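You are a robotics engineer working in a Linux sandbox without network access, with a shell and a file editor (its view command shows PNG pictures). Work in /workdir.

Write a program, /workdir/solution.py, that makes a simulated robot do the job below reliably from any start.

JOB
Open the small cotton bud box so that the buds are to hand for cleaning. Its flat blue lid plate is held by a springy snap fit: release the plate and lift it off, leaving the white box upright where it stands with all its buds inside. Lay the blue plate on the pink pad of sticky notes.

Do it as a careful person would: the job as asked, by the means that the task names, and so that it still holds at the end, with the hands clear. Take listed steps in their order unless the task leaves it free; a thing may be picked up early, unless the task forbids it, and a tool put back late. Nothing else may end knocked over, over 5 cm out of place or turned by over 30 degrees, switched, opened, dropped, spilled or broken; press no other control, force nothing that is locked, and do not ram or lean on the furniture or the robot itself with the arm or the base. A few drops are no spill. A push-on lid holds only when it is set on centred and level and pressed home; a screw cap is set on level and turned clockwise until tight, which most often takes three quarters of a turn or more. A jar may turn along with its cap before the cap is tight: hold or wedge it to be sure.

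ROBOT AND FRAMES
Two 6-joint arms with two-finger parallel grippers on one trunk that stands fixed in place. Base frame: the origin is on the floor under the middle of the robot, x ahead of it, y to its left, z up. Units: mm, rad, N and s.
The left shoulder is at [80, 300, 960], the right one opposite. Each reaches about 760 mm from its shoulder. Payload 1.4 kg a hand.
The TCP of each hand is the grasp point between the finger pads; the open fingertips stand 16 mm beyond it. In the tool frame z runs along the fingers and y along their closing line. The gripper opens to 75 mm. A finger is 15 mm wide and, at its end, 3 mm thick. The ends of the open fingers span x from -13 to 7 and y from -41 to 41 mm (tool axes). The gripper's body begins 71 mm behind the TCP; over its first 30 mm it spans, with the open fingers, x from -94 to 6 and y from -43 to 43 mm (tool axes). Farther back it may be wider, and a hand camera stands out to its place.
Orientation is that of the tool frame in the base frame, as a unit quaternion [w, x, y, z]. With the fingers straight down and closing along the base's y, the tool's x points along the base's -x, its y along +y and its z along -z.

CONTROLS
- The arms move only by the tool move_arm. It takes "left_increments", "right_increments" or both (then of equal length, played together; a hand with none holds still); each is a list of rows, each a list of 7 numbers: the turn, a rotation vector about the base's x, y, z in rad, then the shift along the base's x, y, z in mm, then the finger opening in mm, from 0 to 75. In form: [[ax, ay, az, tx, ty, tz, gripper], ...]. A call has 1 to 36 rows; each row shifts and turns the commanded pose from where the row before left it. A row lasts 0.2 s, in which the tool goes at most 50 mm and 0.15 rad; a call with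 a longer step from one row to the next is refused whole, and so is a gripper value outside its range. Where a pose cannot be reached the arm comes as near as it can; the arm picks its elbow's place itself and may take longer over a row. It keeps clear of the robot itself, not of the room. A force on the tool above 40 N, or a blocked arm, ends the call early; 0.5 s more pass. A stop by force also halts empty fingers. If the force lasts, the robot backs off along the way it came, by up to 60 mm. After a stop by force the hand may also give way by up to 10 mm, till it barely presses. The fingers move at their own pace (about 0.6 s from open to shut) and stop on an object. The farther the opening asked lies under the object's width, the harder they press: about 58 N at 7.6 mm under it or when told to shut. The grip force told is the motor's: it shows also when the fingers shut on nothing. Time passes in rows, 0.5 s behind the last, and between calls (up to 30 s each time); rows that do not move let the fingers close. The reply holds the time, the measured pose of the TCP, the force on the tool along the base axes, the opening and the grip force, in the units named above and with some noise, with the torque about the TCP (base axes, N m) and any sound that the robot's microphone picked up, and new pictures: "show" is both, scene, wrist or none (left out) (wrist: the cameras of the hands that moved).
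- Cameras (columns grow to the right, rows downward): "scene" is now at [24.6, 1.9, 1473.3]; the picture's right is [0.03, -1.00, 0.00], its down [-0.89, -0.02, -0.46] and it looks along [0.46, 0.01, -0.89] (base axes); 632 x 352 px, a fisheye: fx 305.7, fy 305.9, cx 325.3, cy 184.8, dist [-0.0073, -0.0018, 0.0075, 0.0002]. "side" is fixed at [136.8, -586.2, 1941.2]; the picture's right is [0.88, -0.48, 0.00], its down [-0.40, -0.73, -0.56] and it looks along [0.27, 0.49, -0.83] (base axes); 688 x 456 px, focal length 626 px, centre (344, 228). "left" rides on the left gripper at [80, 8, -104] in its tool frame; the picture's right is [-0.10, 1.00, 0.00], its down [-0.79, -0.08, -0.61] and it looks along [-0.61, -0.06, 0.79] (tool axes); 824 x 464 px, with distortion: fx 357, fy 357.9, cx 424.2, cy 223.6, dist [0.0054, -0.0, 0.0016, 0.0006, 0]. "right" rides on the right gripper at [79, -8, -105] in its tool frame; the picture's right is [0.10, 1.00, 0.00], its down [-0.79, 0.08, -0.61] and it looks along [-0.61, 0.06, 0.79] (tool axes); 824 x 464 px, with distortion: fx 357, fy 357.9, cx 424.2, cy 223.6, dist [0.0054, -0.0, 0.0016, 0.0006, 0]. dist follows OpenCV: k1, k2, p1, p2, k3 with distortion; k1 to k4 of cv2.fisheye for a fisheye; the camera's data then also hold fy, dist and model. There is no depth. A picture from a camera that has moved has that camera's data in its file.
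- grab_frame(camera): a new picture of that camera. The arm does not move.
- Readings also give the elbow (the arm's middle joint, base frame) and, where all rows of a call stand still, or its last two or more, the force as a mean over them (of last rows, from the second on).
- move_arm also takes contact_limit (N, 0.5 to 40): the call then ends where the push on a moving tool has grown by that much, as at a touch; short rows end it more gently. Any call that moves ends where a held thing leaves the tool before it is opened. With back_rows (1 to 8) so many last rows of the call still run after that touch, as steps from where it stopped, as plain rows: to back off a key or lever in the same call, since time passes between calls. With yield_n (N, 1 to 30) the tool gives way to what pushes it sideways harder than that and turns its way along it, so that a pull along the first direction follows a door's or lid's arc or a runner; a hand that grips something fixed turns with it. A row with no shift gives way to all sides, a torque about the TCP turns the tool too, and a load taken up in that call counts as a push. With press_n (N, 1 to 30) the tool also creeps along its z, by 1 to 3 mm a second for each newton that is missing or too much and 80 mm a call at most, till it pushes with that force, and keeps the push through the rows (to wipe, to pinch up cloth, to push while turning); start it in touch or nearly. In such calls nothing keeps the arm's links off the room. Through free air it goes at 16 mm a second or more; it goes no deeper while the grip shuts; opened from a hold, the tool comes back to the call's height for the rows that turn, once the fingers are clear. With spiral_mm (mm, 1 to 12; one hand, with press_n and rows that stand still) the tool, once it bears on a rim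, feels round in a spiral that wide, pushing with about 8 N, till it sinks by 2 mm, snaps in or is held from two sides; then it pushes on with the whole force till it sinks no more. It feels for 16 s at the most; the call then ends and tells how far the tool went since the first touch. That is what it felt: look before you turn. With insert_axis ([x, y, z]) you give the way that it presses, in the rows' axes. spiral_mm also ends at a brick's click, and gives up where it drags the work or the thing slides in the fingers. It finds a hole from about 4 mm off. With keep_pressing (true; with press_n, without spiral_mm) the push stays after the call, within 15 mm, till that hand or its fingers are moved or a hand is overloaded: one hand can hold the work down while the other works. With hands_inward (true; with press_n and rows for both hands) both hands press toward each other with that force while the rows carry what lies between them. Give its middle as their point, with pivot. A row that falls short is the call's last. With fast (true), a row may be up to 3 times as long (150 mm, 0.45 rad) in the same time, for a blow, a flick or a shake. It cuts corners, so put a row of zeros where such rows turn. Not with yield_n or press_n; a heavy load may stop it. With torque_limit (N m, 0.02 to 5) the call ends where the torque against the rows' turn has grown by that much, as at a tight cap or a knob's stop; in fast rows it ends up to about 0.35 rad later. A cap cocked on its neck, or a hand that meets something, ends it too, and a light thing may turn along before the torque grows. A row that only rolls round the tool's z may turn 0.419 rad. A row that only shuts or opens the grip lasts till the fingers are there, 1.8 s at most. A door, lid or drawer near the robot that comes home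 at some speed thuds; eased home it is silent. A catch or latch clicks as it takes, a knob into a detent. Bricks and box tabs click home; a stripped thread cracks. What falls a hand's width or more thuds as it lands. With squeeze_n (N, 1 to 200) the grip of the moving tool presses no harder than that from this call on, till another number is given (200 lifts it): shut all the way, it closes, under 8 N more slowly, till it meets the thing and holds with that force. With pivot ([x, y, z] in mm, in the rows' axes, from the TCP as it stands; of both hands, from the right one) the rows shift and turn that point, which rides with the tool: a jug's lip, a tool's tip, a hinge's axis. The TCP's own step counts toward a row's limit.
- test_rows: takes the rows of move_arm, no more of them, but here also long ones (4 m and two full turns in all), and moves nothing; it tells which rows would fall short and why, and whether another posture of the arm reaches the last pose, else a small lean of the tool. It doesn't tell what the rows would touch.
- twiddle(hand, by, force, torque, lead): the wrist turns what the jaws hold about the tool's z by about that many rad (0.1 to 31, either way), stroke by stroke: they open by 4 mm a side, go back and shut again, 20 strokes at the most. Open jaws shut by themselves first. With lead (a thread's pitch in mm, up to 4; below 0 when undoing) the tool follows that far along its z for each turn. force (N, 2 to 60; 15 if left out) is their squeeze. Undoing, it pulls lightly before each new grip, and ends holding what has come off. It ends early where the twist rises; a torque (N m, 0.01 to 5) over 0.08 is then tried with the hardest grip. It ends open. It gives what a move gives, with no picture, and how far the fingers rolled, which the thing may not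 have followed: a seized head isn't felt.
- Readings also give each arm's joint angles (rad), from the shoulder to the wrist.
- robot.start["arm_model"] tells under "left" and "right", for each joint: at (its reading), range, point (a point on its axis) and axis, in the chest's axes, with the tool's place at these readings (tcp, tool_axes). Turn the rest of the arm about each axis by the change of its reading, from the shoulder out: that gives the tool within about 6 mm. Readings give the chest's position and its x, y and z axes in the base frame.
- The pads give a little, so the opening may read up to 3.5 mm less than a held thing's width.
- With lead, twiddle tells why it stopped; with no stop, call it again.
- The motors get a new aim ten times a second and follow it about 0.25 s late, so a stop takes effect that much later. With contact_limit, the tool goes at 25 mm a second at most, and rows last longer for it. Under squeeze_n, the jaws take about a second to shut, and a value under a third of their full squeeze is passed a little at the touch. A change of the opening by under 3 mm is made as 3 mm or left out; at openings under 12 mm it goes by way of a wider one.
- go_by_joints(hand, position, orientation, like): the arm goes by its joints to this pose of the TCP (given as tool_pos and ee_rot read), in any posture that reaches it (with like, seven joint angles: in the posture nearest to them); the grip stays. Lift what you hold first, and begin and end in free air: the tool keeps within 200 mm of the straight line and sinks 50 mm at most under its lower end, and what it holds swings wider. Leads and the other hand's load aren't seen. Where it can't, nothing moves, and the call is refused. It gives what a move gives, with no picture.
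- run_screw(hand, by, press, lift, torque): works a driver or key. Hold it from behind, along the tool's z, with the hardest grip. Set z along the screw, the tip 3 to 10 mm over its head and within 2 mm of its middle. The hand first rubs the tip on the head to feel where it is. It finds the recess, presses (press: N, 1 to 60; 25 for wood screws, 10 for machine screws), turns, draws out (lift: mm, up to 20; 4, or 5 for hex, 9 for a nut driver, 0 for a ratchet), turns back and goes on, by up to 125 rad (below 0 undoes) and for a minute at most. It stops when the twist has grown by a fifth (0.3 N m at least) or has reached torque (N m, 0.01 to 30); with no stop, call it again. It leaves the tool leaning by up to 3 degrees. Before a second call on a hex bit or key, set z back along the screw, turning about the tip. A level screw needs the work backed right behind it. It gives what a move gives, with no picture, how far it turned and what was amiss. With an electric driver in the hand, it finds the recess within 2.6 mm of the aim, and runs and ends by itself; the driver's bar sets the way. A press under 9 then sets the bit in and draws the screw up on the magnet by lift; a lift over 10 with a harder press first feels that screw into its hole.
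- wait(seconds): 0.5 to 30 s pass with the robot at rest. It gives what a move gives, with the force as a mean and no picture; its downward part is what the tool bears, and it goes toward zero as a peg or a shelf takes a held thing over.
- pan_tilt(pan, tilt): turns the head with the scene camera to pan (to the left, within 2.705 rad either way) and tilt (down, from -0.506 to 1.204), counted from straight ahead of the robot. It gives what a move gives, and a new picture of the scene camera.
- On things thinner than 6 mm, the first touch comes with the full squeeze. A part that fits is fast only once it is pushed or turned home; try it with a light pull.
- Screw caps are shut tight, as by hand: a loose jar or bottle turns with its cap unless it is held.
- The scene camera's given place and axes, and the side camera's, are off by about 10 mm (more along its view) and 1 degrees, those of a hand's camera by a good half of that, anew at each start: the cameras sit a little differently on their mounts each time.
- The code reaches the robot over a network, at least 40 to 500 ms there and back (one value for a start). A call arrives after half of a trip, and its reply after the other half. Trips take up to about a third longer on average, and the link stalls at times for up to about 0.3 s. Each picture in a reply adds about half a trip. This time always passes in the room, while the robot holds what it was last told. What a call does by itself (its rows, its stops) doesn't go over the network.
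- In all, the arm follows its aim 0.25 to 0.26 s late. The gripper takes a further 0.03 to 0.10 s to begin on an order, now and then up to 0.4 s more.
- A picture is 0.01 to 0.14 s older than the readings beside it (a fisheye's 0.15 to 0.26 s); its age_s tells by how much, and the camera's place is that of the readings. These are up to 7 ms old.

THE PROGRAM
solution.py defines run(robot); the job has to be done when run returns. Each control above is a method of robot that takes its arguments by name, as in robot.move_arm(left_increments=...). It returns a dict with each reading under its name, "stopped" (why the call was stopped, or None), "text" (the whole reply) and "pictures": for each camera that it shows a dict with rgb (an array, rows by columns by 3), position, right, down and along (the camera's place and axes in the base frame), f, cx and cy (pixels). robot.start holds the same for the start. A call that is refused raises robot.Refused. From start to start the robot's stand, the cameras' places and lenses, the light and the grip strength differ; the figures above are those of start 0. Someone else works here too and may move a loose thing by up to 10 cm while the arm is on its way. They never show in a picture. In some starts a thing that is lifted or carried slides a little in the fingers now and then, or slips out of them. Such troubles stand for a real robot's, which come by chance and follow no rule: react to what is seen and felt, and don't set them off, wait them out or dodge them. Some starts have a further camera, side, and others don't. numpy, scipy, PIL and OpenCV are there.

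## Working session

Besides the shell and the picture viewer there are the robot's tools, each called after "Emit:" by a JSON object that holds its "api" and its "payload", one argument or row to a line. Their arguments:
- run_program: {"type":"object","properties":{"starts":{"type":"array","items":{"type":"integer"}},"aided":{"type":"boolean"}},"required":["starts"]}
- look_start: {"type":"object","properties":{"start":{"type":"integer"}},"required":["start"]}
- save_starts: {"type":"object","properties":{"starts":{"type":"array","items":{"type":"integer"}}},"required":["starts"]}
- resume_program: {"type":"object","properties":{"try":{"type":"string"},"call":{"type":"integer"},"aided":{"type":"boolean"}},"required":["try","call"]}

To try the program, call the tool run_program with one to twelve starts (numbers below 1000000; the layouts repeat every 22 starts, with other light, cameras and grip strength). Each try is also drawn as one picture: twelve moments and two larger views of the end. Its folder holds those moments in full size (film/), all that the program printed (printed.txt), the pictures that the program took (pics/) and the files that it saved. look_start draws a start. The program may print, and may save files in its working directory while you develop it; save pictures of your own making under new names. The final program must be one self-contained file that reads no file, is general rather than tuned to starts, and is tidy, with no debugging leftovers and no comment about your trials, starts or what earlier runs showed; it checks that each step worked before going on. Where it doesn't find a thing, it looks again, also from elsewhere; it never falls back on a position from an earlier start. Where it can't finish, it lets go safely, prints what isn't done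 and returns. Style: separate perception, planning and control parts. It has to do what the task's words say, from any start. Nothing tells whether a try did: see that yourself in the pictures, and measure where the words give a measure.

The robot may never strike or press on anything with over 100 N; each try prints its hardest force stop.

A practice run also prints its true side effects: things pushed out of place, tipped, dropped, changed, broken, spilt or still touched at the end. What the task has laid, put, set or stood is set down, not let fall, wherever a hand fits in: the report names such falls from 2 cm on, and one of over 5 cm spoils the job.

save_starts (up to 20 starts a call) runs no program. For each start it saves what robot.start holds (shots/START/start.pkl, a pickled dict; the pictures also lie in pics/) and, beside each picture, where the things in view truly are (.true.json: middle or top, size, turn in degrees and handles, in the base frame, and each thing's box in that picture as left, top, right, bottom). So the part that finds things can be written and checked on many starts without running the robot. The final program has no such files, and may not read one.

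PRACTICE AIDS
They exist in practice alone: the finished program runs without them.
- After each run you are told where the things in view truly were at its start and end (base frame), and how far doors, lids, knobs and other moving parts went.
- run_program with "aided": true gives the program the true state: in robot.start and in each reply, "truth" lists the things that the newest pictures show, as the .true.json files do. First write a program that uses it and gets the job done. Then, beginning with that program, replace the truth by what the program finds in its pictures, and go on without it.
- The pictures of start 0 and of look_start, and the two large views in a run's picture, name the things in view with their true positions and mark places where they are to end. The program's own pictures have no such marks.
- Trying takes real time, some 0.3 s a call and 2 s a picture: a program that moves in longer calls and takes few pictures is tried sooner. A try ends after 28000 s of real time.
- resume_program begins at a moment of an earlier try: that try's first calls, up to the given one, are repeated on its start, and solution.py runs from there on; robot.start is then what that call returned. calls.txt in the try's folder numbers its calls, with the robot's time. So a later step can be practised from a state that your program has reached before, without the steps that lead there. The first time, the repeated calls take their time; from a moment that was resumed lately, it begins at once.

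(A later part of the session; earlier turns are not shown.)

```bash
cd /workdir && ls && cat mk.sh && wc -l src/* && cat src/z_dev.py
```

```text
an1.py
body.py
crop.py
devlib.py
geo.py
kin.py
lg.sh
list.py
m0.png
m1.png
mk.sh
mont.py
old
pics
pnp.py
runs
shots
solution.py
src
start0
t1.py
t10.py
t11.py
t12.py
t13.py
t14.py
t15.py
t16.py
t17.py
t18.py
t19.py
t2.py
t20.py
t21.py
t22.py
t3.py
t4.py
t5.py
t6.py
t7.py
t8.py
t9.py
vis.py
# mk.sh [verbosity | final]
cd /workdir; cat src/a_geom.py src/b_perc.py src/c_arm.py src/d_plan.py src/e_job.py > solution.py
if [ "$1" != final ]; then sed "s/VERBOSE/${1:-1}/" src/z_dev.py >> solution.py; [ -n "$2" ] && cat $2 >> solution.py; fi
python -c "import ast;ast.parse(open('solution.py').read());import solution"
   83 src/a_geom.py
  294 src/b_perc.py
  178 src/c_arm.py
   97 src/d_plan.py
  319 src/e_job.py
   73 src/z_dev.py
 1044 total


# ======== development only
import pickle, functools
np.set_printoptions(precision=1,suppress=True,linewidth=170)
DEV=dict(n=0,level=VERBOSE)
def ypr(T):
    y,p,r=Rotation.from_matrix(T[:3,:3]@LEVEL_TOOL.T).as_euler('ZYX',degrees=True); return np.array([p,y,r])
def rot(T): return np.degrees(turn_between(np.eye(4),T))
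def log(*a):
    with open('log.txt','a') as f: print(*a,file=f)
def truth(link):
    if not DEV.get('aided'): return ''
    r=link.robot.grab_frame(camera='side' if DEV['side'] else 'scene'); DEV['n']+=1
    tr=r.get('truth') or []
    if isinstance(tr,dict): tr=tr.get('things',[])
    nm={'cotton bud box':'box','cotton bud box lid':'lid','beige toner tub':'tub','sticky notes':'pad'}
    return ' | '.join(f"{nm[t['name']]} {[int(c) for c in t['centre']]} y{t.get('yaw'):.0f} t{t.get('tilt')}" for t in sorted(tr,key=lambda t:t['name']) if t['name'] in nm)
def wrap(owner,name,after):
    f=getattr(owner,name) if owner is not None else globals()[name]
    def g(*a,**k):
        try: r=f(*a,**k)
        except Setback as e:
            log(f'  !! {name}: {e}'); raise
        after(r,*a,**k); return r
    if owner is None: globals()[name]=g
    else: setattr(owner,name,g)
def _init(r,job,robot):
    DEV.update(job=job,aided='truth' in robot.start,side='side' in robot.start['pictures'])
wrap(Job,'__init__',_init)
def _call(r,link,name,**k):
    DEV['n']+=1
    for l in r['text'].splitlines():
        if l.startswith('heard'): log('   ',l)
wrap(Link,'call',_call)
def _look(r,arm):
    DEV['hand']=arm.hand; DEV.setdefault('looks',dict(left=0,right=0))[arm.hand]+=1
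wrap(Arm,'look',_look)
def stamp(): return f"#{DEV['n']} t{DEV['job'].link.reply['time_s']:.0f}"
def _step(name,tr=True):
    def after(r,job,*a,**k): log(f'== {name} {stamp()}',truth(job.link) if tr and DEV['level'] else '')
    wrap(Job,name,after)
for n in 'raise_arms sight_with_prier grip_walls brace ease pry release take_from_box take_from_desk lay check withdraw find_pad'.split():
    if hasattr(Job,n): _step(n,n not in('raise_arms','sight_with_prier','withdraw'))
def _loc(r,view,thing,guess,*a):
    DEV.setdefault('views',[]).append((DEV['n'],thing.name,guess,view.pose,DEV['looks'][DEV['hand']],DEV['hand']))
    log(f"  locate {thing.name} {stamp()}",None if r is None else f"{r[:3,3]} {rot(r)} moved {within(guess,r[:3,3])} tip {within(r,DEV['job'].arms[DEV['hand']].tip())}")
    if r is not None: DEV['frame']=r
    pickle.dump(DEV['views'],open('views.pkl','wb'))
wrap(None,'locate',_loc)
wrap(None,'spot',lambda r,view,thing: log(f"  spot {thing.name}",None if r is None else f'{r[:3,3]} {rot(r)}'))
wrap(None,'camera_shift',lambda r,*a: log('  shift',r))
def _fe(r,view,guess,leeway):
    DEV.setdefault('views',[]).append((DEV['n'],'edge',guess,view.pose,DEV['looks'][DEV['hand']],DEV['hand'])); pickle.dump(DEV['views'],open('views.pkl','wb'))
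    A=DEV['job'].holder
    if r is None: log(f'  edge {stamp()} None'); return
    DEV['frame']=r
    log(f"  edge {stamp()} moved {within(guess,r[:3,3])} roll {rot(r)[0]:.1f} tip {within(r,A.tip())} {ypr(np.linalg.inv(r)@A.tool())}")
wrap(None,'front_edge',_fe)
wrap(None,'underside_shows',lambda r,view,lid: log('  underside',r,'%.2f'%np.median(under_front_edge(view,view.blueness(),lid,[2.5]))))
def _pad(r,view,lid):
    log('  padfront',r,' '.join('%.2f'%np.median(sample(view.pinkness(),view.project(apply(lid,[(-46,y,-d) for y in range(-24,25,3)])))) for d in range(2,22,2)))
wrap(None,'pad_shows',_pad)
def _grip(r,arm,opening,*a,**k):
    job=DEV['job']
    log(f"  grip {arm.hand} {opening} -> {r} g{arm.read('grip_force')} {stamp()} tip {arm.tip()}",truth(arm.link) if DEV['level']>1 else '')
wrap(Arm,'grip',_grip)
def _bear(r,arm,*a):
    log(f"    bear {arm.hand} tip {arm.tip()} cmd {apply(arm.command,FINGERTIP)-arm.tip()} {np.degrees(turn_between(arm.reading(),arm.command))}",truth(arm.link) if DEV['level']>2 else '')
wrap(Arm,'bear',_bear)
wrap(Arm,'slide',lambda r,arm,shift,step: log(f"    slide {shift} -> {arm.tip()}"))
wrap(Arm,'level_by',lambda r,arm,f: log(f"    -> {r[:3,3]} skew {arm.hand} {rot(pose(rotation=arm.skew))}"))
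wrap(None,'pry_poses',lambda r,arm,lid: log('  pry angles',ypr(r(0,0,0))))
```

```bash
cd /workdir && cat src/e_job.py
```

```text
# --------------------------------------------------------------------- job

class Job:
    NARROWEST = 58.0  # the opening asked for in each grip

    def __init__(self, robot):
        self.link = Link(robot)
        self.arms = [Arm(self.link, hand) for hand in ("left", "right")]
        self.holder, self.prier = self.arms
        self.ready = False
        self.pad = None    # its pose as last seen
        self.grasp = None  # in which the plate is carried

    def latched(self):
        """The snap fit pops as it lets go, and snaps as it takes again."""
        heard = [sound for sound in self.link.sounds if sound in ("pop", "snap")]
        return heard[-1:] != ["pop"]

    def plate_in_fingers(self):
        return LID.size[1] - 4 < self.holder.read("grip_width") < LID.size[1] + 3

    def carrying(self):
        return self.grasp is not None and self.plate_in_fingers()

    def give_holding_to(self, hand):
        self.holder, self.prier = sorted(self.arms, key=lambda arm: arm.hand != hand)
        self.holder.grip(OPEN)

    # Looking

    def survey(self, thing):
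        """A thing's rough pose, from the first turn of the head that shows it."""
        for pan, tilt in HEAD_POSES:
            found = spot(self.link.look_round(pan, tilt), thing)
            if found is not None:
                return found
        raise Setback(f"the head's camera does not find the {thing.name}")

    def inspect(self, arm, thing, guess, views, degrees, millimetres, level=True):
        """A thing's pose as this hand sees it, from the first of the views that shows it."""
        for target in views:
            if arm.can_reach(target, 0):
                arm.move(target, learn=True)
                found = locate(arm.look(), thing, guess, degrees, millimetres)
                if found is not None:
                    return arm.level_by(found) if level else found
        raise Setback(f"the {arm.hand} hand's camera does not find the {thing.name}")

    def measure(self, lid, leeway):
        """The lid's pose from close by: by its outline from above, by its front edge from below."""
        view = self.holder.look()
        above = within(lid, view.eye)[2] > 15
        found = locate(view, LID, lid, 3, leeway / 2) if above else front_edge(view, lid, leeway)
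        if found is None or distance(found, lid) > leeway + 5:
            raise Setback("the plate is not where it was")
        return found

    def sight_on_box(self, lid):
        lid = self.inspect(self.holder, LID, lid, far_views(lid), 6, 35)
        return self.inspect(self.holder, LID, lid, near_views(lid), (2, 2, 3), 10)

    def find_pad(self):
        """Looks for the pad where it was last seen, and failing that all round."""
        holder = self.holder
        try:
            pad = self.inspect(holder, PAD, self.pad, steep_views(self.pad), (5, 5, 10), 45)
        except Setback:
            if not self.carrying():
                raise
            self.withdraw(holder)
            pad = self.survey(PAD)
            pad = self.inspect(holder, PAD, pad, steep_views(pad), (5, 5, 10), 45)
        self.pad = self.inspect(holder, PAD, pad, steep_views(pad), (2, 2, 3), 10)

    # Getting ready, getting near and getting clear

    def raise_arms(self):
        for arm in self.arms:
            way_up, rests = rest_poses(arm.side)
            arm.move(way_up, learn=True)
            for rest in rests:
                arm.move(rest, learn=True)
                shift = camera_shift(arm.look(), arm.tool(), arm.read("grip_width"))
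                if shift is not None:
                    arm.camera_shift = shift
                    break
        self.ready = True

    def approach(self, lid, pitch, stroke):
        """Brings the holder's open fingers round the lid's near end. Gives the lid's pose as last seen.

        The first part of the stroke is repeated, with a better aim each time, until the camera shows it to be
        true; only then does it go on to its end. Coming always the same way, the joints' play does no harm.
        """
        holder, aim, (start, check, end) = self.holder, np.zeros(3), np.array(stroke, float)
        for count, tolerance in enumerate(np.linspace(1.0, 2.5, 8)):
            holder.move(lid @ tip_pose(start + aim, pitch), 10)
            holder.move(lid @ tip_pose(check + aim, pitch), 4)
            aim = aim + (check - within(lid, holder.tip())) / min(count + 1, 3)
            seen = self.measure(lid, 12)
            turned = np.linalg.norm(turn_between(lid, seen)) > np.radians(2.5)
            lid, off = seen, within(seen, holder.tip()) - check
            if abs(off[1]) < tolerance and np.linalg.norm(off) < tolerance + 2.5 and not turned:
                holder.slide(lid[:3, :3] @ (end - check - off * (1, 0, 1)), 2.5)
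                return lid
        raise Setback("the fingers cannot be centred on the plate")

    def withdraw(self, arm):
        """Back along the fingers, up, and aside."""
        rest = rest_poses(arm.side)[1][0]
        if distance(arm.reading(), rest) < 40:
            return
        if arm.tip()[2] < 990:
            arm.move(nudged(arm.tool(), -40 * arm.tool()[:3, 2] + (0, 0, 8)), 8)
            arm.move(nudged(arm.tool(), (-20, 0, max(990 - arm.tip()[2], 0) / 2)), 15)
        arm.move(rest)

    def get_clear(self):
        """Takes the hands off everything but a plate that is safely held."""
        self.withdraw(self.prier)
        if not self.carrying():
            self.grasp = None
            self.holder.grip(OPEN)
            self.withdraw(self.holder)

    # Releasing the plate

    def sight_with_prier(self, lid):
        """The lid as the prier sees it, and the prier's poses for it. Leaves the prier waiting beside the box."""
        prier = self.prier
        prier.grip(0)
        lid = self.inspect(prier, LID, lid, rolled_views(prier, lid, PRY_FAR_VIEWS), (6, 6, 10), 45)
        if lid[2, 3] - self.pad[2, 3] < LEAST_BOX_LEVEL:
            raise Setback("the box stands too low for the hand camera to pass")
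        poser = pry_poses(prier, lid)
        lid = self.inspect(prier, LID, lid, [lid @ poser(*place) for place in PRY_NEAR_VIEWS], (2, 2, 3), 12)
        poser = pry_poses(prier, lid)
        prier.move(lid @ poser(PRY_X, 105, 25), learn=True)
        return lid, poser

    def grip_walls(self, lid):
        """Grips the box at its near end by the walls alone. Gives the lid's pose before and after."""
        holder = self.holder
        holder.move(lid @ tip_pose((LID_FRONT - 26, 0, 2), WALL_PITCH), 12, learn=True)
        before = lid = self.measure(lid, 20)
        x = WALL_GRIP_X
        for _ in range(5):
            lid = self.measure(self.approach(lid, WALL_PITCH, wall_stroke(x)), 8)
            x = within(lid, holder.tip())[0]
            width = holder.grip(self.NARROWEST, 12, rows=4)
            if BOX_WIDTH - 1.4 < width < BOX_WIDTH + 0.3 and holder.grip(self.NARROWEST - 3, rows=3) > BOX_WIDTH - 2.2:
                return before, nudged(lid, lid[:3, 1] * within(lid, holder.tip())[1])
            x += -2.0 if width > BOX_WIDTH else 1.5
            holder.grip(OPEN)
        raise Setback("the fingers get no hold on the box's walls")

    def brace(self, lid, held, at_wall, preload):
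        """The holder leans the box on its support, most of all on the pried side; the hands press against each other."""
        inward, ahead = -self.prier.side * lid[:3, 1], -self.prier.side * lid[:3, 0]
        self.prier.bear(at_wall, preload / 2 * inward)
        self.holder.bear(nudged(held, spin=np.radians(1) * ahead), (0, 0, -4) - preload * inward, 0.16 * ahead)
        self.prier.bear(at_wall, preload * inward)

    def ease(self, lid):
        inward = -self.prier.side * lid[:3, 1]
        self.prier.bear(self.prier.tool(), PRELOAD / 2 * inward)
        self.holder.bear(self.holder.tool())
        self.prier.bear(self.prier.tool())

    def pry(self, lid, poser):
        """Opens the prier's fingers under the brim until the plate pops and stands propped up."""
        prier, held = self.prier, self.holder.tool()
        prier.move(lid @ poser(PRY_X, 70, 8), 15, learn=True)
        for preload in (PRELOAD, PRELOAD + 1, PRELOAD + 2):
            prier.move(lid @ poser(PRY_X, LID_SIDE + 10, PRY_Z), 5)
            at_wall = lid @ poser(PRY_X, LID_SIDE - 1, PRY_Z)
            prier.move(at_wall, 3)
            self.brace(lid, held, at_wall, preload)
            for opening in (5, 9, 13, 17, 21):
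                prier.grip(opening)
            if not self.latched():
                prier.grip(24)
                self.ease(lid)
                return
            self.ease(lid)
            prier.move(lid @ poser(PRY_X, LID_SIDE + 18, PRY_Z + 8), 4)
            prier.grip(0)
        raise Setback("the snap fit does not let go")

    def release(self, lid):
        """Frees the plate and lets go of the box. Gives the pose of the plate, which rests on the prier."""
        self.give_holding_to(choose_holder(lid))
        holder = self.holder
        prier_lid, poser = self.sight_with_prier(lid)
        lid = self.sight_on_box(prier_lid)
        if distance(lid, prier_lid) > 40:
            raise Setback("the box has been moved")
        before, lid = self.grip_walls(lid)
        self.pry(prier_lid @ pose(within(before, lid[:3, 3]) * (1, 1, 0)), poser)
        holder.grip(OPEN)
        holder.move(nudged(holder.tool(), lid[:3, :3] @ (-20, 0, 4)), 4)
        if self.latched():
            raise Setback("the plate has snapped in again")
        return lid

    # Moving the plate

    def grip_plate(self, lid, grasp):
        """Grips the loose plate by its long edges. Gives its pose."""
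        self.holder.move(lid @ tip_pose(grasp.lookout, grasp.pitch), 10, learn=True)
        lid = self.approach(self.measure(lid, 25), grasp.pitch, grasp.stroke)
        self.holder.grip(self.NARROWEST, 14, rows=4)
        if self.latched():
            raise Setback("the plate has snapped in again")
        if not self.plate_in_fingers():
            raise Setback("the fingers missed the plate")
        return lid

    def take_from_box(self, lid):
        """Lifts the loose plate, makes sure that the box stays behind, and draws the plate back."""
        holder = self.holder
        lid = self.grip_plate(lid, FROM_FRONT)
        gripped = holder.tool()
        holder.move(nudged(gripped, (0, 0, 16)), 3)
        view = holder.look()
        lifted = front_edge(view, holder.tool() @ np.linalg.inv(gripped) @ lid, 15)
        if lifted is not None and not underside_shows(view, lifted):
            holder.move(gripped, 3)
            self.link.sounds.clear()
            raise Setback("the box came along with the plate")
        self.grasp = FROM_FRONT
        holder.move(levelled(lid) @ tip_pose((PLATE_GRIP_X, 0, 28), FROM_FRONT.pitch), 6)
        self.withdraw(self.prier)
        holder.move(levelled(lid) @ tip_pose((-170, 0, 25), FROM_FRONT.pitch + 8), 15)

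    def take_from_desk(self, lid):
        """Takes up a plate that lies on the desk or on the pad."""
        arm, lid = choose_grip(self.arms, lid)
        self.give_holding_to(arm.hand)
        lid = self.inspect(arm, LID, lid, steep_views(lid), 10, 45, level=False)
        lid = self.inspect(arm, LID, lid, steep_views(lid), 5, 10, level=False)
        self.grip_plate(lid, FROM_ABOVE)
        self.grasp = FROM_ABOVE
        arm.move(nudged(arm.tool(), (0, 0, 40)), 6)

    def take_again(self):
        """Takes the loose plate from wherever it lies."""
        lid = self.survey(LID)
        if lid[2, 3] - self.pad[2, 3] > LEAST_BOX_LEVEL:
            self.give_holding_to(choose_holder(lid))
            lid = self.inspect(self.holder, LID, lid, far_views(lid), 8, 45, level=False)
        if lid[2, 3] - self.pad[2, 3] > LEAST_BOX_LEVEL:
            self.take_from_box(self.inspect(self.holder, LID, lid, near_views(lid), 5, 10, level=False))
        else:
            self.withdraw(self.holder)
            self.take_from_desk(lid)

    def lay(self, place, on_pad=True):
        """Lowers the plate onto a place; in a light grip it tips level about its far end as that lands."""
        holder = self.holder
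        pitch = max(self.grasp.pitch, LANDING_PITCH)
        arc = landing_arc(pitch - self.grasp.pitch)
        holder.move(place @ tip_pose(arc[0] + (0, 0, 25), pitch), 12, learn=True)
        if not self.carrying():
            raise Setback("the plate slipped out of the fingers")
        if on_pad and not pad_shows(holder.look(), place @ pose((0, 0, LID_HEIGHT))):
            raise Setback("the pad is no longer under the plate")
        holder.move(place @ tip_pose(arc[0], pitch), 5)
        holder.grip(self.NARROWEST, 5)
        for point in arc[1:]:
            holder.move(place @ tip_pose(point, pitch), 4)
        self.grasp = None
        holder.grip(OPEN, rows=2)
        holder.move(nudged(holder.tool(), place[:3, :3] @ (-18, 0, 26)), 5)

    def check(self):
        """Makes sure that the plate lies flat on the middle of the pad."""
        on_pad = self.pad @ pose((0, 0, LID_HEIGHT))
        lid = self.inspect(self.holder, LID, on_pad, steep_views(self.pad), (3, 3, 6), 15, level=False)
        if distance(lid, on_pad) > 18 or lid[2, 2] < np.cos(np.radians(6)) or not pad_shows(self.holder.look(), lid):
            raise Setback("the plate does not lie on the pad")

    def attempt(self):
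        """Does what is left of the job."""
        if not self.ready:
            self.raise_arms()
        self.get_clear()
        if self.latched():
            lid, self.pad = self.survey(LID), self.survey(PAD)
            self.take_from_box(self.release(lid))
        elif not self.carrying():
            self.take_again()
        self.find_pad()
        self.lay(self.pad)
        self.check()
        self.get_clear()

    def give_up(self):
        """Sets a carried plate down on the desk, where the pad was, and gets clear."""
        if self.carrying():
            self.lay(self.pad @ pose((0, 0, -PAD.size[2])), on_pad=False)
        self.get_clear()


def run(robot):
    job = Job(robot)
    for _ in range(ATTEMPTS):
        try:
            job.attempt()
        except Setback as setback:
            print(f"Setback: {setback}.")
        else:
            print("Done: the box is open and its plate lies on the pad.")
            return
    print("Not done: the box is still shut." if job.latched() else "Not done: the plate is off, but not on the pad.")
    try:
        job.give_up()
    except Setback as setback:
        print(f"The hands are not clear: {setback}.")
```

```bash
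cd /workdir && cat src/d_plan.py src/c_arm.py
```

```text
# ---------------------------------------------------------------- planning
# Places are those of the fingertips. Unless told otherwise, they are in the frame of the thing worked on.
# `side` is 1 for the left hand and -1 for the right one. Angles are in degrees.

ATTEMPTS = 2
HEAD_POSES = [(0.0, 0.85), (0.4, 0.85), (-0.4, 0.85), (0.0, 0.6), (0.0, 1.1)]  # pan and tilt, rad
LEAST_BOX_LEVEL = 65.0  # above the pad; the hand camera hangs under the level fingers

WALL_PITCH = 9.0
WALL_GRIP_X = LID_FRONT + 3.5  # the tapered fingers reach the walls and still pass under the plate's corners

PRY_X, PRY_Z = -2.0, -13.0
PRY_ANGLES = [(2, 54, 78), (2, 50, 76), (2, 46, 74), (2, 42, 70)]  # pitch, yaw and roll
PRY_FAR_VIEWS = [(-115, 10, 90), (-140, -10, 80), (-125, 50, 110)]
PRY_NEAR_VIEWS = [(-55, 20, 60), (-70, 10, 70), (-80, 30, 60)]
PRELOAD = 2.5  # N

PLATE_GRIP_X = LID_FRONT + 16.0  # short of where the prier props the plate
LANDING_PITCH = 42.0  # keeps the hand camera above the desk

# A grasp of the plate by its long edges: the hand's pitch, where it first looks from, and its stroke.
Grasp = namedtuple("Grasp", "pitch lookout stroke")
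FROM_FRONT = Grasp(16.0, (LID_FRONT - 20, 0, 26), [(PLATE_GRIP_X - back, 0, back - 7.5) for back in (32, 12, 0)])
FROM_ABOVE = Grasp(46.0, (LID_FRONT - 9, 0, 40), [(PLATE_GRIP_X - back, 0, 1.8 * back - 6.5) for back in (25, 10, 0)])


def choose_holder(lid):
    """The left hand holds, unless the box stands on the robot's right."""
    return "left" if lid[1, 3] > -40 else "right"


def rest_poses(side):
    """Base frame: the way up from the start, and poses aside of the work that show the fingertips against the wall."""
    way_up = tip_pose((421, 300 * side, 963), 70)
    return way_up, [tip_pose((574, 227 * side, 1071), pitch, yaw * side) for pitch, yaw in ((15, -10), (8, 5), (20, -20))]


def viewpoints(frame, places):
    """Poses from which the hand camera sees a thing, each turned towards it. A place is (back, aside, up, pitch)."""
    return [levelled(frame) @ tip_pose((-back, aside, up), pitch, -np.degrees(np.arctan2(aside, back + 130)))
            for back, aside, up, pitch in places]


def far_views(frame):
    return viewpoints(frame, [(180, 0, 80, 42), (180, 0, 60, 35), (170, 50, 70, 38), (170, -50, 70, 38), (220, 0, 40, 28)])


def near_views(frame):
    return viewpoints(frame, [(115, 0, 55, 33), (125, 0, 55, 28), (125, 25, 55, 28), (125, -25, 55, 28)])


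def steep_views(frame):
    return viewpoints(frame, [(80, 0, 80, 50), (110, 0, 115, 52), (80, 35, 85, 50), (80, -35, 85, 50), (90, 0, 70, 44)])


def rolled_views(prier, lid, places):
    """Like viewpoints, for the rolled hand of the prier. A place is (along the box, out from its middle, up)."""
    side = prier.side
    return [levelled(lid) @ tip_pose((x, out * side, z), 12, -52 * side, -75 * side) for x, out, z in places]


def wall_stroke(x):
    """Start, check and end of the way to the grip on the walls, which ends on the box's support."""
    return [(LID_FRONT - 30, 0, 10 - BOX_HEIGHT), (LID_FRONT - 5, 0, 2.5 - BOX_HEIGHT), (x, 0, -0.5 - BOX_HEIGHT)]


def pry_poses(prier, lid):
    """Gives the prier's pose for a place (along the box, out from its middle, up): the fingers lie one above
    the other and point as squarely at the long wall as the arm's reach allows."""
    def poser(pitch, yaw, roll):
        return lambda x, out, z: tip_pose((x, out * prier.side, z), pitch, -yaw * prier.side, -roll * prier.side)

    for angles in PRY_ANGLES:
        if prier.can_reach(lid @ poser(*angles)(PRY_X, LID_SIDE - 4, PRY_Z)):
            return poser(*angles)
    raise Setback("the box's long wall is out of reach")


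def choose_grip(arms, lid):
    """The arm, and the plate's pose from the end to be taken, for a plate that lies about."""
    ways = [(arm, end) for arm in arms for end in (lid, lid @ pose(rotation=turn([0, 0, np.pi])))]

    def awkwardness(way):
        arm, end = way
        return abs(arm.side * (np.arctan2(end[1, 0], end[0, 0]) - end[1, 3] / 400) + 0.7)

    for arm, end in sorted(ways, key=awkwardness):
        if awkwardness((arm, end)) < 1.5 and arm.can_reach(end @ tip_pose(FROM_ABOVE.stroke[-1], FROM_ABOVE.pitch)):
            return arm, end
    raise Setback("the plate lies out of reach")


def landing_arc(tilt):
    """The way down to the pad for a plate that hangs nose down by a tilt, so that its far end does not slide."""
    reach = PAD.size[0] / 2 - PLATE_GRIP_X + 5
    angles = np.radians(np.linspace(1.25 * tilt + 4, 0, int(tilt / 10) + 2))
    return np.column_stack([PLATE_GRIP_X - 2 + reach * (1 - np.cos(angles)), 0 * angles, reach * np.sin(angles) - 1])
# ----------------------------------------------------------------- control

class Kinematics:
    """The six moving joints of one arm, from the robot's own model of it."""

    def __init__(self, start, hand):
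        model = start["arm_model"][hand]
        self.used = [i for i, axis in enumerate(model["axis"]) if np.any(axis)]
        axes = np.array(model["axis"], float)[self.used]
        self.axes = axes / np.linalg.norm(axes, axis=1, keepdims=True)
        self.points = np.array(model["point"], float)[self.used]
        self.rest = np.array(model["at"], float)[self.used]
        self.low, self.high = np.array(model["range"], float)[self.used].T
        self.chest = pose(start["chest position"], np.array(start["chest axes"], float).T)
        self.tool = pose(model["tcp"], Rotation.from_matrix(np.array(model["tool_axes"]).T).as_matrix())

    def forward(self, angles):
        """Tool pose and its Jacobian."""
        frame, axes, points = self.chest, [], []
        for axis, point, rotation in zip(self.axes, self.points, turn(self.axes * (angles - self.rest)[:, None])):
            axes.append(frame[:3, :3] @ axis)
            points.append(apply(frame, point))
            frame = frame @ pose(point - rotation @ point, rotation)
        frame = frame @ self.tool
        return frame, np.vstack([np.cross(axes, frame[:3, 3] - np.array(points)).T, np.array(axes).T])

    def inverse(self, target, angles):
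        """Joint angles for a tool pose, sought from the given ones, and how far off they leave it."""
        scale = np.array([1, 1, 1, 200, 200, 200.0])
        for _ in range(40):
            frame, jacobian = self.forward(angles)
            error = scale * np.r_[target[:3, 3] - frame[:3, 3], turn_between(frame, target)]
            if np.linalg.norm(error) < 0.01:
                break
            jacobian = scale[:, None] * jacobian
            step = np.linalg.solve(jacobian.T @ jacobian + 4 * np.eye(6), jacobian.T @ error)
            angles = np.clip(angles + step * min(1, 0.3 / np.abs(step).max()), self.low, self.high)
        return angles, np.linalg.norm(error)


class Link:
    """The robot, with its newest readings and all that its microphone has heard."""

    def __init__(self, robot):
        self.robot, self.reply, self.sounds = robot, robot.start, []

    def call(self, name, **arguments):
        try:
            self.reply = {**self.reply, "stopped": None, **getattr(self.robot, name)(**arguments)}
        except self.robot.Refused as refusal:
            raise Setback(f"{name} was refused ({refusal})") from None
        for line in self.reply["text"].splitlines():
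            if line.startswith("heard:"):
                self.sounds += line.replace(",", " ").split()[1:]
        return self.reply

    def look_round(self, pan, tilt):
        self.call("pan_tilt", pan=pan, tilt=tilt)
        self.call("wait", seconds=0.5)
        return View(self.call("grab_frame", camera="scene")["pictures"]["scene"])


class Arm:
    """One arm with its gripper and camera.

    Each joint is commanded ahead by as much as its friction holds it back. The hand lies a few degrees from
    how it is read; `skew` holds that turn. Poses given to and by the methods are the hand's true ones.
    """

    FRICTION = np.array([4.5, 17.0, 11.0, 10.0, 7.0, 3.0]) / 1000  # rad
    STIFFNESS = np.array([80.0, 80.0, 80.0, 10.0, 10.0, 10.0])     # N m / rad

    def __init__(self, link, hand):
        self.link, self.hand = link, hand
        self.side = 1 if hand == "left" else -1
        self.model = Kinematics(link.reply, hand)
        self.command = self.reading()
        self.opening = OPEN
        self.camera_shift = np.zeros(3)
        self.skew = np.eye(3)
        self.lag = np.array([-self.FRICTION, self.FRICTION])

    def read(self, name):
        return self.link.reply[f"{self.hand}_{name}"]

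    def reading(self):
        w, x, y, z = self.read("ee_rot")
        return pose(self.read("tool_pos"), Rotation.from_quat([x, y, z, w]).as_matrix())

    def tip(self):
        return apply(self.reading(), FINGERTIP)

    def tool(self):
        return swung(self.reading(), self.skew, self.tip())

    def as_read(self, frame):
        return swung(frame, self.skew.T, apply(frame, FINGERTIP))

    def angles(self, reading):
        return self.model.inverse(reading, np.array(self.read("joint angles"))[self.model.used])[0]

    def look(self):
        picture = self.link.call("grab_frame", camera=self.hand)["pictures"][self.hand]
        return View(picture, self.tool() @ pose(self.camera_shift) @ np.linalg.inv(self.reading()))

    def level_by(self, frame):
        """Learns the skew from a level thing that was just seen at this pose. Gives the thing's true pose."""
        rotation = levelled(frame)[:3, :3] @ frame[:3, :3].T
        self.skew = rotation @ self.skew
        return swung(frame, rotation, self.tip())

    def send(self, commands, **options):
        """Plays commanded poses, one a row."""
        rows, last = [], self.command
        for command in commands:
            spin, shift = turn_between(last, command), command[:3, 3] - last[:3, 3]
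            parts = int(max(np.linalg.norm(spin) / 0.145, np.linalg.norm(shift) / 48)) + 1
            rows += [[*map(float, spin / parts), *map(float, shift / parts), self.opening]] * parts
            last = command
        for first in range(0, len(rows), 36):
            reply = self.link.call("move_arm", **{f"{self.hand}_increments": rows[first:first + 36]}, **options)
            if reply["stopped"]:
                self.command = self.reading()
                raise Setback(f"the {self.hand} arm was stopped ({reply['stopped']})")
        self.command = last

    def joint_path(self, target, step):
        """Joint angles along the straight way from where the tool is to a pose; None if it leaves the arm's reach."""
        start, target = self.reading(), self.as_read(target)
        path = [self.angles(start)]
        shift, spin = target[:3, 3] - start[:3, 3], turn_between(start, target)
        count = int(max(np.linalg.norm(shift), 250 * np.linalg.norm(spin)) / step) + 1
        for part in np.arange(1, count + 1) / count:
            angles, error = self.model.inverse(nudged(start, part * shift, part * spin), path[-1])
            if error > 1:
                return None
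            path.append(angles)

    def can_reach(self, target, spare=10.0):
        return self.joint_path(nudged(target, (spare, 0, 0)), 40) is not None

    def move(self, target, step=25.0, learn=False):
        """Straight to a pose, `step` mm a row. A move through free air can also tell how far the joints lag."""
        path = self.joint_path(target, step)
        if path is None:
            raise Setback(f"the {self.hand} hand cannot reach {np.round(target[:3, 3])}")
        side, commands = np.zeros(6), []
        for before, angles in zip(path, path[1:]):
            side = np.clip(side + (angles - before) / 0.0012, -1, 1)
            commands.append(self.model.forward(angles + self.lag.mean(0) + side * (self.lag[1] - self.lag[0]) / 2)[0])
        self.send(commands + commands[-1:])
        if learn:
            angles = self.angles(self.reading())
            behind = self.angles(self.command) - angles
            for joint in np.flatnonzero((np.abs(side) == 1) & ((angles - path[0]) * side > 0.005)):
                index = int(side[joint] > 0)
                self.lag[index, joint] += np.clip(0.6 * (behind[joint] - self.lag[index, joint]), -0.006, 0.006)

    def slide(self, shift, step):
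        """Shifts the command as it stands, so that a stroke goes on with the same lag and play in the joints."""
        count = int(np.linalg.norm(shift) / step) + 1
        self.send([nudged(self.command, np.multiply(shift, min(row / count, 1))) for row in range(1, count + 2)])

    def bear(self, target, force=(0, 0, 0), moment=(0, 0, 0)):
        """Commands a pose plus what makes the soft joints press there (N and N m, base axes)."""
        angles = self.angles(self.as_read(target))
        give = self.model.forward(angles)[1].T @ np.r_[np.array(force) / 1000, moment] / self.STIFFNESS
        start, end = self.angles(self.command), angles + self.lag.mean(0) + give
        self.send([self.model.forward(start + (end - start) * part)[0] for part in np.linspace(0, 1, 5)[1:]])

    def grip(self, opening, squeeze=200, rows=1):
        """Sets the fingers; gives the opening that they come to."""
        self.opening = float(opening)
        self.send([self.command] * rows, squeeze_n=squeeze)
        return self.read("grip_width")
```

```bash
cd /workdir && cat src/a_geom.py src/b_perc.py
```

```text
"""Opens the cotton bud box and lays its blue lid plate on the pink pad.

One hand (the holder) grips the box by its walls, just under the plate. The other (the prier) sets its shut
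fingers against a long wall and opens them, so that the upper one lifts the plate's brim out of the snap fit
and props it up. The holder then takes the plate by its edges and lays it on the pad.
"""
from collections import namedtuple

import cv2
import numpy as np
from scipy.ndimage import map_coordinates
from scipy.optimize import least_squares
from scipy.spatial.transform import Rotation


class Setback(Exception):
    """A step did not work."""


# ---------------------------------------------------------------- geometry
# Poses are 4 x 4 matrices; lengths are in mm. A thing's frame lies in the middle of its top face,
# with x along its length, away from the robot.

LEVEL_TOOL = np.array([[0., 0., 1.], [0., 1., 0.], [-1., 0., 0.]])  # fingers ahead, camera below
FINGERTIP = np.array([5.0, 0.0, 16.0])  # midway between the fingers' corners on the camera's side (tool frame)
TIP_THICKNESS = 2.6
OPEN = 75.0


def pose(position=(0, 0, 0), rotation=np.eye(3)):
    result = np.eye(4)
    result[:3, :3], result[:3, 3] = rotation, position
    return result


def turn(vector):
    return Rotation.from_rotvec(vector).as_matrix()


def turn_between(start, end):
    """Rotation vector, in the outer frame, that leads from one pose to another."""
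    return Rotation.from_matrix(end[:3, :3] @ start[:3, :3].T).as_rotvec()


def apply(frame, points):
    return np.asarray(points, float) @ frame[:3, :3].T + frame[:3, 3]


def within(frame, points):
    """Points of the outer frame, as seen from a pose."""
    return (np.asarray(points, float) - frame[:3, 3]) @ frame[:3, :3]


def nudged(frame, shift=(0, 0, 0), spin=(0, 0, 0)):
    """The pose shifted along, and turned in place about, the outer frame's axes."""
    return pose(frame[:3, 3] + shift, turn(spin) @ frame[:3, :3])


def swung(frame, rotation, centre):
    """The pose turned about a point of the outer frame."""
    return pose(centre + rotation @ (frame[:3, 3] - centre), rotation @ frame[:3, :3])


def levelled(frame):
    return pose(frame[:3, 3], turn([0, 0, np.arctan2(frame[1, 0], frame[0, 0])]))


def distance(first, second):
    return np.linalg.norm(first[:3, 3] - second[:3, 3])


def tip_pose(position, pitch, yaw=0.0, roll=0.0):
    """Tool pose with the fingertips at a place. Degrees: pitch below the level, yaw to the left, roll."""
    axes = Rotation.from_euler("ZYX", [yaw, pitch, roll], degrees=True).as_matrix() @ LEVEL_TOOL
    return pose(position - axes @ FINGERTIP, axes)


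def block_corners(size):
    length, width, height = size
    return np.array([(a * length / 2, b * width / 2, z) for z in (0, -height)
                     for a, b in ((-1, -1), (1, -1), (1, 1), (-1, 1))])


# -------------------------------------------------------------- perception

class View:
    """A picture with its camera model; `correction` leads from the camera's given pose to its true one."""

    def __init__(self, picture, correction=np.eye(4)):
        self.rgb = picture["rgb"].astype(np.float32)
        self.light = cv2.GaussianBlur(self.rgb.mean(2), (0, 0), 0.7)
        self.cast = np.median((self.rgb[..., 1] + 12) / (self.rgb[..., 0] + 12))  # usual green over red
        axes = np.array([picture["right"], picture["down"], picture["along"]], float).T
        self.pose = correction @ pose(picture["position"], Rotation.from_matrix(axes).as_matrix())
        self.eye = self.pose[:3, 3]
        self.matrix = np.array([[picture["f"], 0, picture["cx"]],
                                [0, picture.get("fy", picture["f"]), picture["cy"]], [0, 0, 1]], float)
        self.dist = np.array(picture.get("dist", np.zeros(5)), float)
        self.lens = cv2.fisheye if picture.get("model") == "fisheye" else cv2

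    def project(self, points):
        local = within(self.pose, np.atleast_2d(points))[None]
        return self.lens.projectPoints(local, np.zeros(3), np.zeros(3), self.matrix, self.dist)[0].reshape(-1, 2)

    def rays(self, pixels):
        """Directions through these pixels, scaled to a depth of one."""
        flat = self.lens.undistortPoints(np.array(pixels, float).reshape(1, -1, 2), self.matrix, self.dist)
        return np.insert(flat.reshape(-1, 2), 2, 1, axis=1) @ self.pose[:3, :3].T

    def shows(self, pixels):
        """Which of these pixels lie clear of the picture's border."""
        return np.all((pixels > 3) & (pixels < np.array(self.light.shape[::-1]) - 4), axis=-1)

    def blueness(self):
        """Log of green over red, counted from the picture's cast; about 0.5 on the lid, in light or shade."""
        return np.log((self.rgb[..., 1] + 12) / (self.rgb[..., 0] + 12) / self.cast)

    def pinkness(self):
        """The reverse; about 0.3 on the pad."""
        return -self.blueness()


Thing = namedtuple("Thing", "name size colour level")
LID = Thing("blue plate", (92.0, 68.0, 1.5), View.blueness, 0.2)
PAD = Thing("pink pad", (76.0, 76.0, 10.0), View.pinkness, 0.18)
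LID_FRONT, LID_SIDE = -LID.size[0] / 2, LID.size[1] / 2
LID_HEIGHT = 4.5   # with the plug under the plate
BOX_HEIGHT = 24.0  # with the lid on
BOX_WIDTH = 66.0
WORK_SPACE = np.array([[300, -550, 680], [950, 550, 1080]])


def sample(image, pixels):
    return map_coordinates(image, [pixels[..., 1], pixels[..., 0]], order=1, mode="nearest")


def patches(colour, level, least_area):
    """Pixel lists of the connected patches in which a colour map exceeds a level."""
    mask = (cv2.GaussianBlur(colour, (0, 0), 0.8) > level).astype(np.uint8)
    count, labels, stats, _ = cv2.connectedComponentsWithStats(mask)
    return [np.argwhere(labels == i)[:, ::-1].astype(float) for i in range(1, count)
            if stats[i, cv2.CC_STAT_AREA] >= least_area]


def trimmed(view, pixels):
    """A patch with its blurred border redrawn half way between its own colour and that of its surroundings."""
    mask = np.zeros(view.light.shape, np.uint8)
    mask[tuple(np.int32(pixels).T[::-1])] = 1
    near, far = (cv2.dilate(mask, np.ones((size, size))) > 0 for size in (3, 7))
    inside, outside = np.median(view.rgb[mask > 0], axis=0), np.median(view.rgb[far & ~near], axis=0)
    return np.argwhere(near & ((view.rgb - (inside + outside) / 2) @ (inside - outside) > 0))[:, ::-1].astype(float)


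def spot(view, thing):
    """Rough pose of a level thing anywhere in a view from above, or None. Its size tells its distance."""
    colour, (length, width, _) = thing.colour(view), thing.size
    found = []
    for patch in patches(colour, thing.level, 80):
        pixels = trimmed(view, patch)
        if len(pixels) < 60:
            continue
        rays = view.rays(pixels)
        if rays[:, 2].max() > -0.1 or not view.shows(pixels).all():
            continue
        flat = np.float32(1000 * rays[:, :2] / -rays[:, 2:])
        middle, sides, angle = cv2.minAreaRect(flat)
        if sides[0] < sides[1]:
            sides, angle = sides[::-1], angle + 90
        solid = len(pixels) / (cv2.contourArea(cv2.convexHull(np.float32(pixels))) + 1)
        square = cv2.contourArea(cv2.convexHull(flat)) / (sides[0] * sides[1] + 1e-6)
        stretch = abs(np.log(sides[0] / (sides[1] + 1e-6) * width / length))
        if solid < 0.7 or square < 0.8 or stretch > 0.3:
            continue
        period = 90 if length == width else 180
        yaw = np.radians((angle + period / 2) % period - period / 2)
        place = view.eye + np.sqrt(length * width / (sides[0] * sides[1])) * np.r_[middle, -1000]
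        if np.all((WORK_SPACE[0] < place) & (place < WORK_SPACE[1])):
            found.append((square - stretch + np.median(sample(colour, pixels)), pose(place, turn([0, 0, yaw]))))
    return max(found, key=lambda entry: entry[0])[1] if found else None


def varied(guess, view, change):
    """A thing's pose when the camera is off by a turn (rad) and the thing's place by a shift."""
    return nudged(swung(guess, turn(change[:3]), view.eye), change[3:])


def visible_corners(view, frame, size):
    """Corners of those faces of a block that face the camera, save its underside."""
    eye, corners = within(frame, view.eye), block_corners(size)
    facing = (corners[:, :2] * np.sign(eye[:2]) > 0) & (np.abs(eye[:2]) > np.array(size[:2]) / 2)
    keep = facing.any(1) | ((corners[:, 2] == 0) & (eye[2] > 0))
    return corners[keep] if keep.any() else corners


def fit_extent(view, pixels, size, guess, spread):
    """Change of a block's pose that makes it reach as far as a patch in all directions, and the misfit in pixels."""
    angles = np.linspace(0, 2 * np.pi, 24, endpoint=False)
    directions = np.array([np.cos(angles), np.sin(angles)])
    extent = (pixels @ directions).max(0) + 0.5
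    cut_off = ~view.shows(pixels[(pixels @ directions).argmax(0)])

    def misfit(change):
        frame = varied(guess, view, change)
        beyond = (view.project(apply(frame, visible_corners(view, frame, size))) @ directions).max(0) - extent
        return np.where(cut_off, np.minimum(beyond, 0), beyond)

    change = least_squares(lambda c: np.r_[misfit(c), c / spread], np.zeros(6), x_scale=spread).x
    return change, np.sqrt(np.mean(misfit(change) ** 2))


def outline_samples(view, frame, size):
    """Points (block frame) along a block's outline in the picture, with their outward normals and weights."""
    corners = visible_corners(view, frame, size)
    pixels = view.project(apply(frame, corners))
    hull = cv2.convexHull(pixels.astype(np.float32), returnPoints=False).ravel()
    points, normals, weights = [], [], []
    for a, b in zip(hull, np.roll(hull, -1)):
        along = pixels[b] - pixels[a]
        length = np.linalg.norm(along)
        if not 1.5 < length < 2000:
            continue
        normal = np.array([along[1], -along[0]]) / length
        normal *= np.sign(normal @ (pixels[a] - pixels.mean(0)))
        for part in np.linspace(3 / length, 1 - 3 / length, int(length / 3)) if length > 12 else [0.5]:
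            points.append(corners[a] + part * (corners[b] - corners[a]))
            normals.append(normal)
            weights.append(1.0 if length > 12 else 2.5)
    return np.array(points), np.array(normals), np.array(weights)


def fit_outline(view, colour, thing, guess, change, spread):
    """Refines a change of pose on the colour edges round a thing. Also gives the share of its outline found."""
    layers = [cv2.GaussianBlur(layer, (0, 0), 0.7) for layer in (colour, view.rgb[..., 0].copy(), view.rgb[..., 2].copy())]
    dark = 0.3 * np.median(view.light)
    for reach in (5.0, 3.5, 2.5, 2.5):
        frame = varied(guess, view, change)
        points, normals, weights = outline_samples(view, frame, thing.size)
        if len(points) < 10:
            return change, 0.0
        pixels = view.project(apply(frame, points))
        steps = np.arange(-reach, reach + 0.01, 0.25)
        lines = pixels[:, None] + steps[None, :, None] * normals[:, None]
        fall, red, blue = (sample(layer, lines - 1.5 * normals[:, None]) - sample(layer, lines + 1.5 * normals[:, None])
                           for layer in layers)
        strength = np.sqrt(np.clip(fall, 0, None)) * np.hypot(red, blue)
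        crest = np.clip(strength - 0.6 * strength.max(1, keepdims=True), 0, None) + 1e-9
        edges = pixels + normals * ((crest * steps).sum(1) / crest.sum(1))[:, None]
        behind_finger = sample(view.light, pixels + 5 * normals) < dark
        good = (fall.max(1) > 0.6 * thing.level) & ~behind_finger & view.shows(pixels)
        if good.sum() < 10:
            return change, 0.0

        def misfit(c):
            return ((view.project(apply(varied(guess, view, c), points[good])) - edges[good]) * normals[good]).sum(1)

        def cost(c):
            error = misfit(c)
            return np.r_[weights[good] * error / np.sqrt(1 + np.abs(error) / 0.7), c / spread]

        change = least_squares(cost, change, x_scale=spread).x
    return change, np.sum(np.abs(misfit(change)) < 1.0) / len(points)


def locate(view, thing, guess, degrees, millimetres):
    """Pose of a thing that is expected within so much of a guess, or None."""
    colour = thing.colour(view)
    spread = np.r_[np.radians(np.broadcast_to(degrees, 3)), np.full(3, millimetres)]
    span = np.ptp(view.project(apply(guess, block_corners(thing.size))), axis=0).max()
    best, best_share = None, 0.55
    for pixels in patches(colour, thing.level, span):
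        if not 0.45 * span < np.ptp(pixels, axis=0).max() < 2.2 * span:
            continue
        change, error = fit_extent(view, pixels, thing.size, guess, spread)
        if error < 2 + 0.04 * span:
            change, share = fit_outline(view, colour, thing, guess, change, spread)
            if share > best_share:
                best, best_share = varied(guess, view, change), share
    return best


def strip_length(blue, red):
    """How many samples of a profile, taken outward, lie on the lid. A bright ground shows its end best in red."""
    end = np.argmax(np.cumsum(blue - 0.35 * np.median(blue[:len(blue) // 2])))
    near = red[max(end - 10, 0):end + 15]
    if near[-1] > 2 * near[0]:
        end += np.argmax(near > (near[0] + near[-1]) / 2) - 10.5
    return end


def front_corners(view, pixels):
    """The two ends of the lid's top front edge in a patch that shows the lid from below, or None."""
    columns = np.unique(pixels[:, 0])
    upper = np.array([pixels[pixels[:, 0] == column, 1].max() for column in columns])  # the camera hangs upside down
    keep = np.ones(len(columns), bool)
    for _ in range(4):
        line = np.polyfit(columns[keep], upper[keep], 1)
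        error = np.abs(np.polyval(line, columns) - upper)
        keep = error <= max(np.percentile(error, 70), 1.0)
    if np.median(error) > 1:
        return None

    def profile(image, places, offsets):
        return sample(image, np.stack(np.broadcast_arrays(places, np.polyval(line, places) + offsets[:, None]), axis=-1))

    red, blue = view.rgb[..., 0], view.blueness()
    offsets = np.arange(-3, 3.01, 0.25)
    rise = np.median(profile(red, columns, offsets + 0.75) - profile(red, columns, offsets - 0.75), axis=1)
    line[1] += np.average(offsets, weights=np.clip(rise - 0.6 * rise.max(), 0, None) + 1e-9)
    middle, face, ends = columns.mean(), np.arange(-2.5, -0.9, 0.5), []
    for step in (-0.25, 0.25):
        places = middle + step * np.arange(3 * len(columns))
        ends.append(middle + step * strip_length(profile(blue, places, face).mean(0), profile(red, places, face).mean(0)))
    return np.column_stack([ends, np.polyval(line, ends)])


def front_edge(view, guess, leeway):
    """The lid's pose, with its place and roll measured from its front edge; None if it is not near the guess."""
    ends = np.array([[LID_FRONT, side * LID_SIDE, 0] for side in (-1, 1)])
    span = np.ptp(view.project(apply(guess, ends))[:, 0])
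    ahead = guess[:3, 0]
    streaked = cv2.blur(view.blueness(), (7, 1))
    for pixels in sorted(patches(streaked, 0.75 * LID.level, span), key=len, reverse=True):
        corners = front_corners(view, pixels) if 0.7 * span < np.ptp(pixels[:, 0]) < 1.5 * span else None
        if corners is None:
            continue
        rays = view.rays(corners)
        rays /= (rays @ ahead)[:, None]
        across = rays[1] - rays[0]
        middle = view.eye + rays.mean(0) * LID.size[1] / (np.linalg.norm(across) + 1e-9)
        if np.linalg.norm(middle - apply(guess, ends.mean(0))) < leeway:
            across *= np.sign(across @ guess[:3, 1]) / np.linalg.norm(across)
            axes = np.column_stack([ahead, across, np.cross(ahead, across)])
            return pose(middle - axes @ ends.mean(0), axes)
    return None


def under_front_edge(view, colour, lid, depths):
    """A colour map along the lid's front edge, one row for each depth under it."""
    return np.array([sample(colour, view.project(apply(lid, [(LID_FRONT, y, -depth) for y in range(-24, 25, 2)])))
                     for depth in depths])


def underside_shows(view, lid):
    """Whether the blue underside of the brim is seen from below, rather than the box's white wall."""
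    return np.median(under_front_edge(view, view.blueness(), lid, [2.5])) > 0.4 * LID.level


def pad_shows(view, lid):
    """Whether the pad is seen right under the front edge of a lid at this pose."""
    pink = under_front_edge(view, view.pinkness(), lid, range(2, 22)) > PAD.level
    return np.sum(pink.mean(1) > 0.8) >= 3


def camera_shift(view, tool, opening):
    """How far a hand camera sits from its given place (tool axes), told by where it sees the fingertips."""
    half = np.array([0, (opening + TIP_THICKNESS) / 2, 0])
    rays = []
    for tip in (FINGERTIP - half, FINGERTIP + half):
        expected, root = view.project(apply(tool, [tip, tip - [8, 0, 30]]))
        outward = (expected - root) / np.linalg.norm(expected - root)
        corner = np.int32(expected) - 55
        window = view.light[corner[1]:corner[1] + 110, corner[0]:corner[0] + 110]
        finger, behind = np.percentile(window, [3, 70])
        dark = patches(-window, -(finger + behind) / 2, 150)
        if behind < 1.6 * finger or not dark:
            return None
        pixels = max(dark, key=len) + corner
        reach = pixels @ outward
        end = pixels[reach > reach.max() - 2.0]
        if np.ptp(end, axis=0).max() > 14:
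            return None
        rays.append(view.rays([end.mean(0) + 1.2 * outward])[0] @ tool[:3, :3])
    depths = np.linalg.lstsq(np.column_stack([-rays[0], rays[1]]), 2 * half, rcond=None)[0]
    shift = FINGERTIP - (depths[0] * rays[0] + depths[1] * rays[1]) / 2 - within(tool, view.eye)
    return shift if np.linalg.norm(shift) < 30 else None
```

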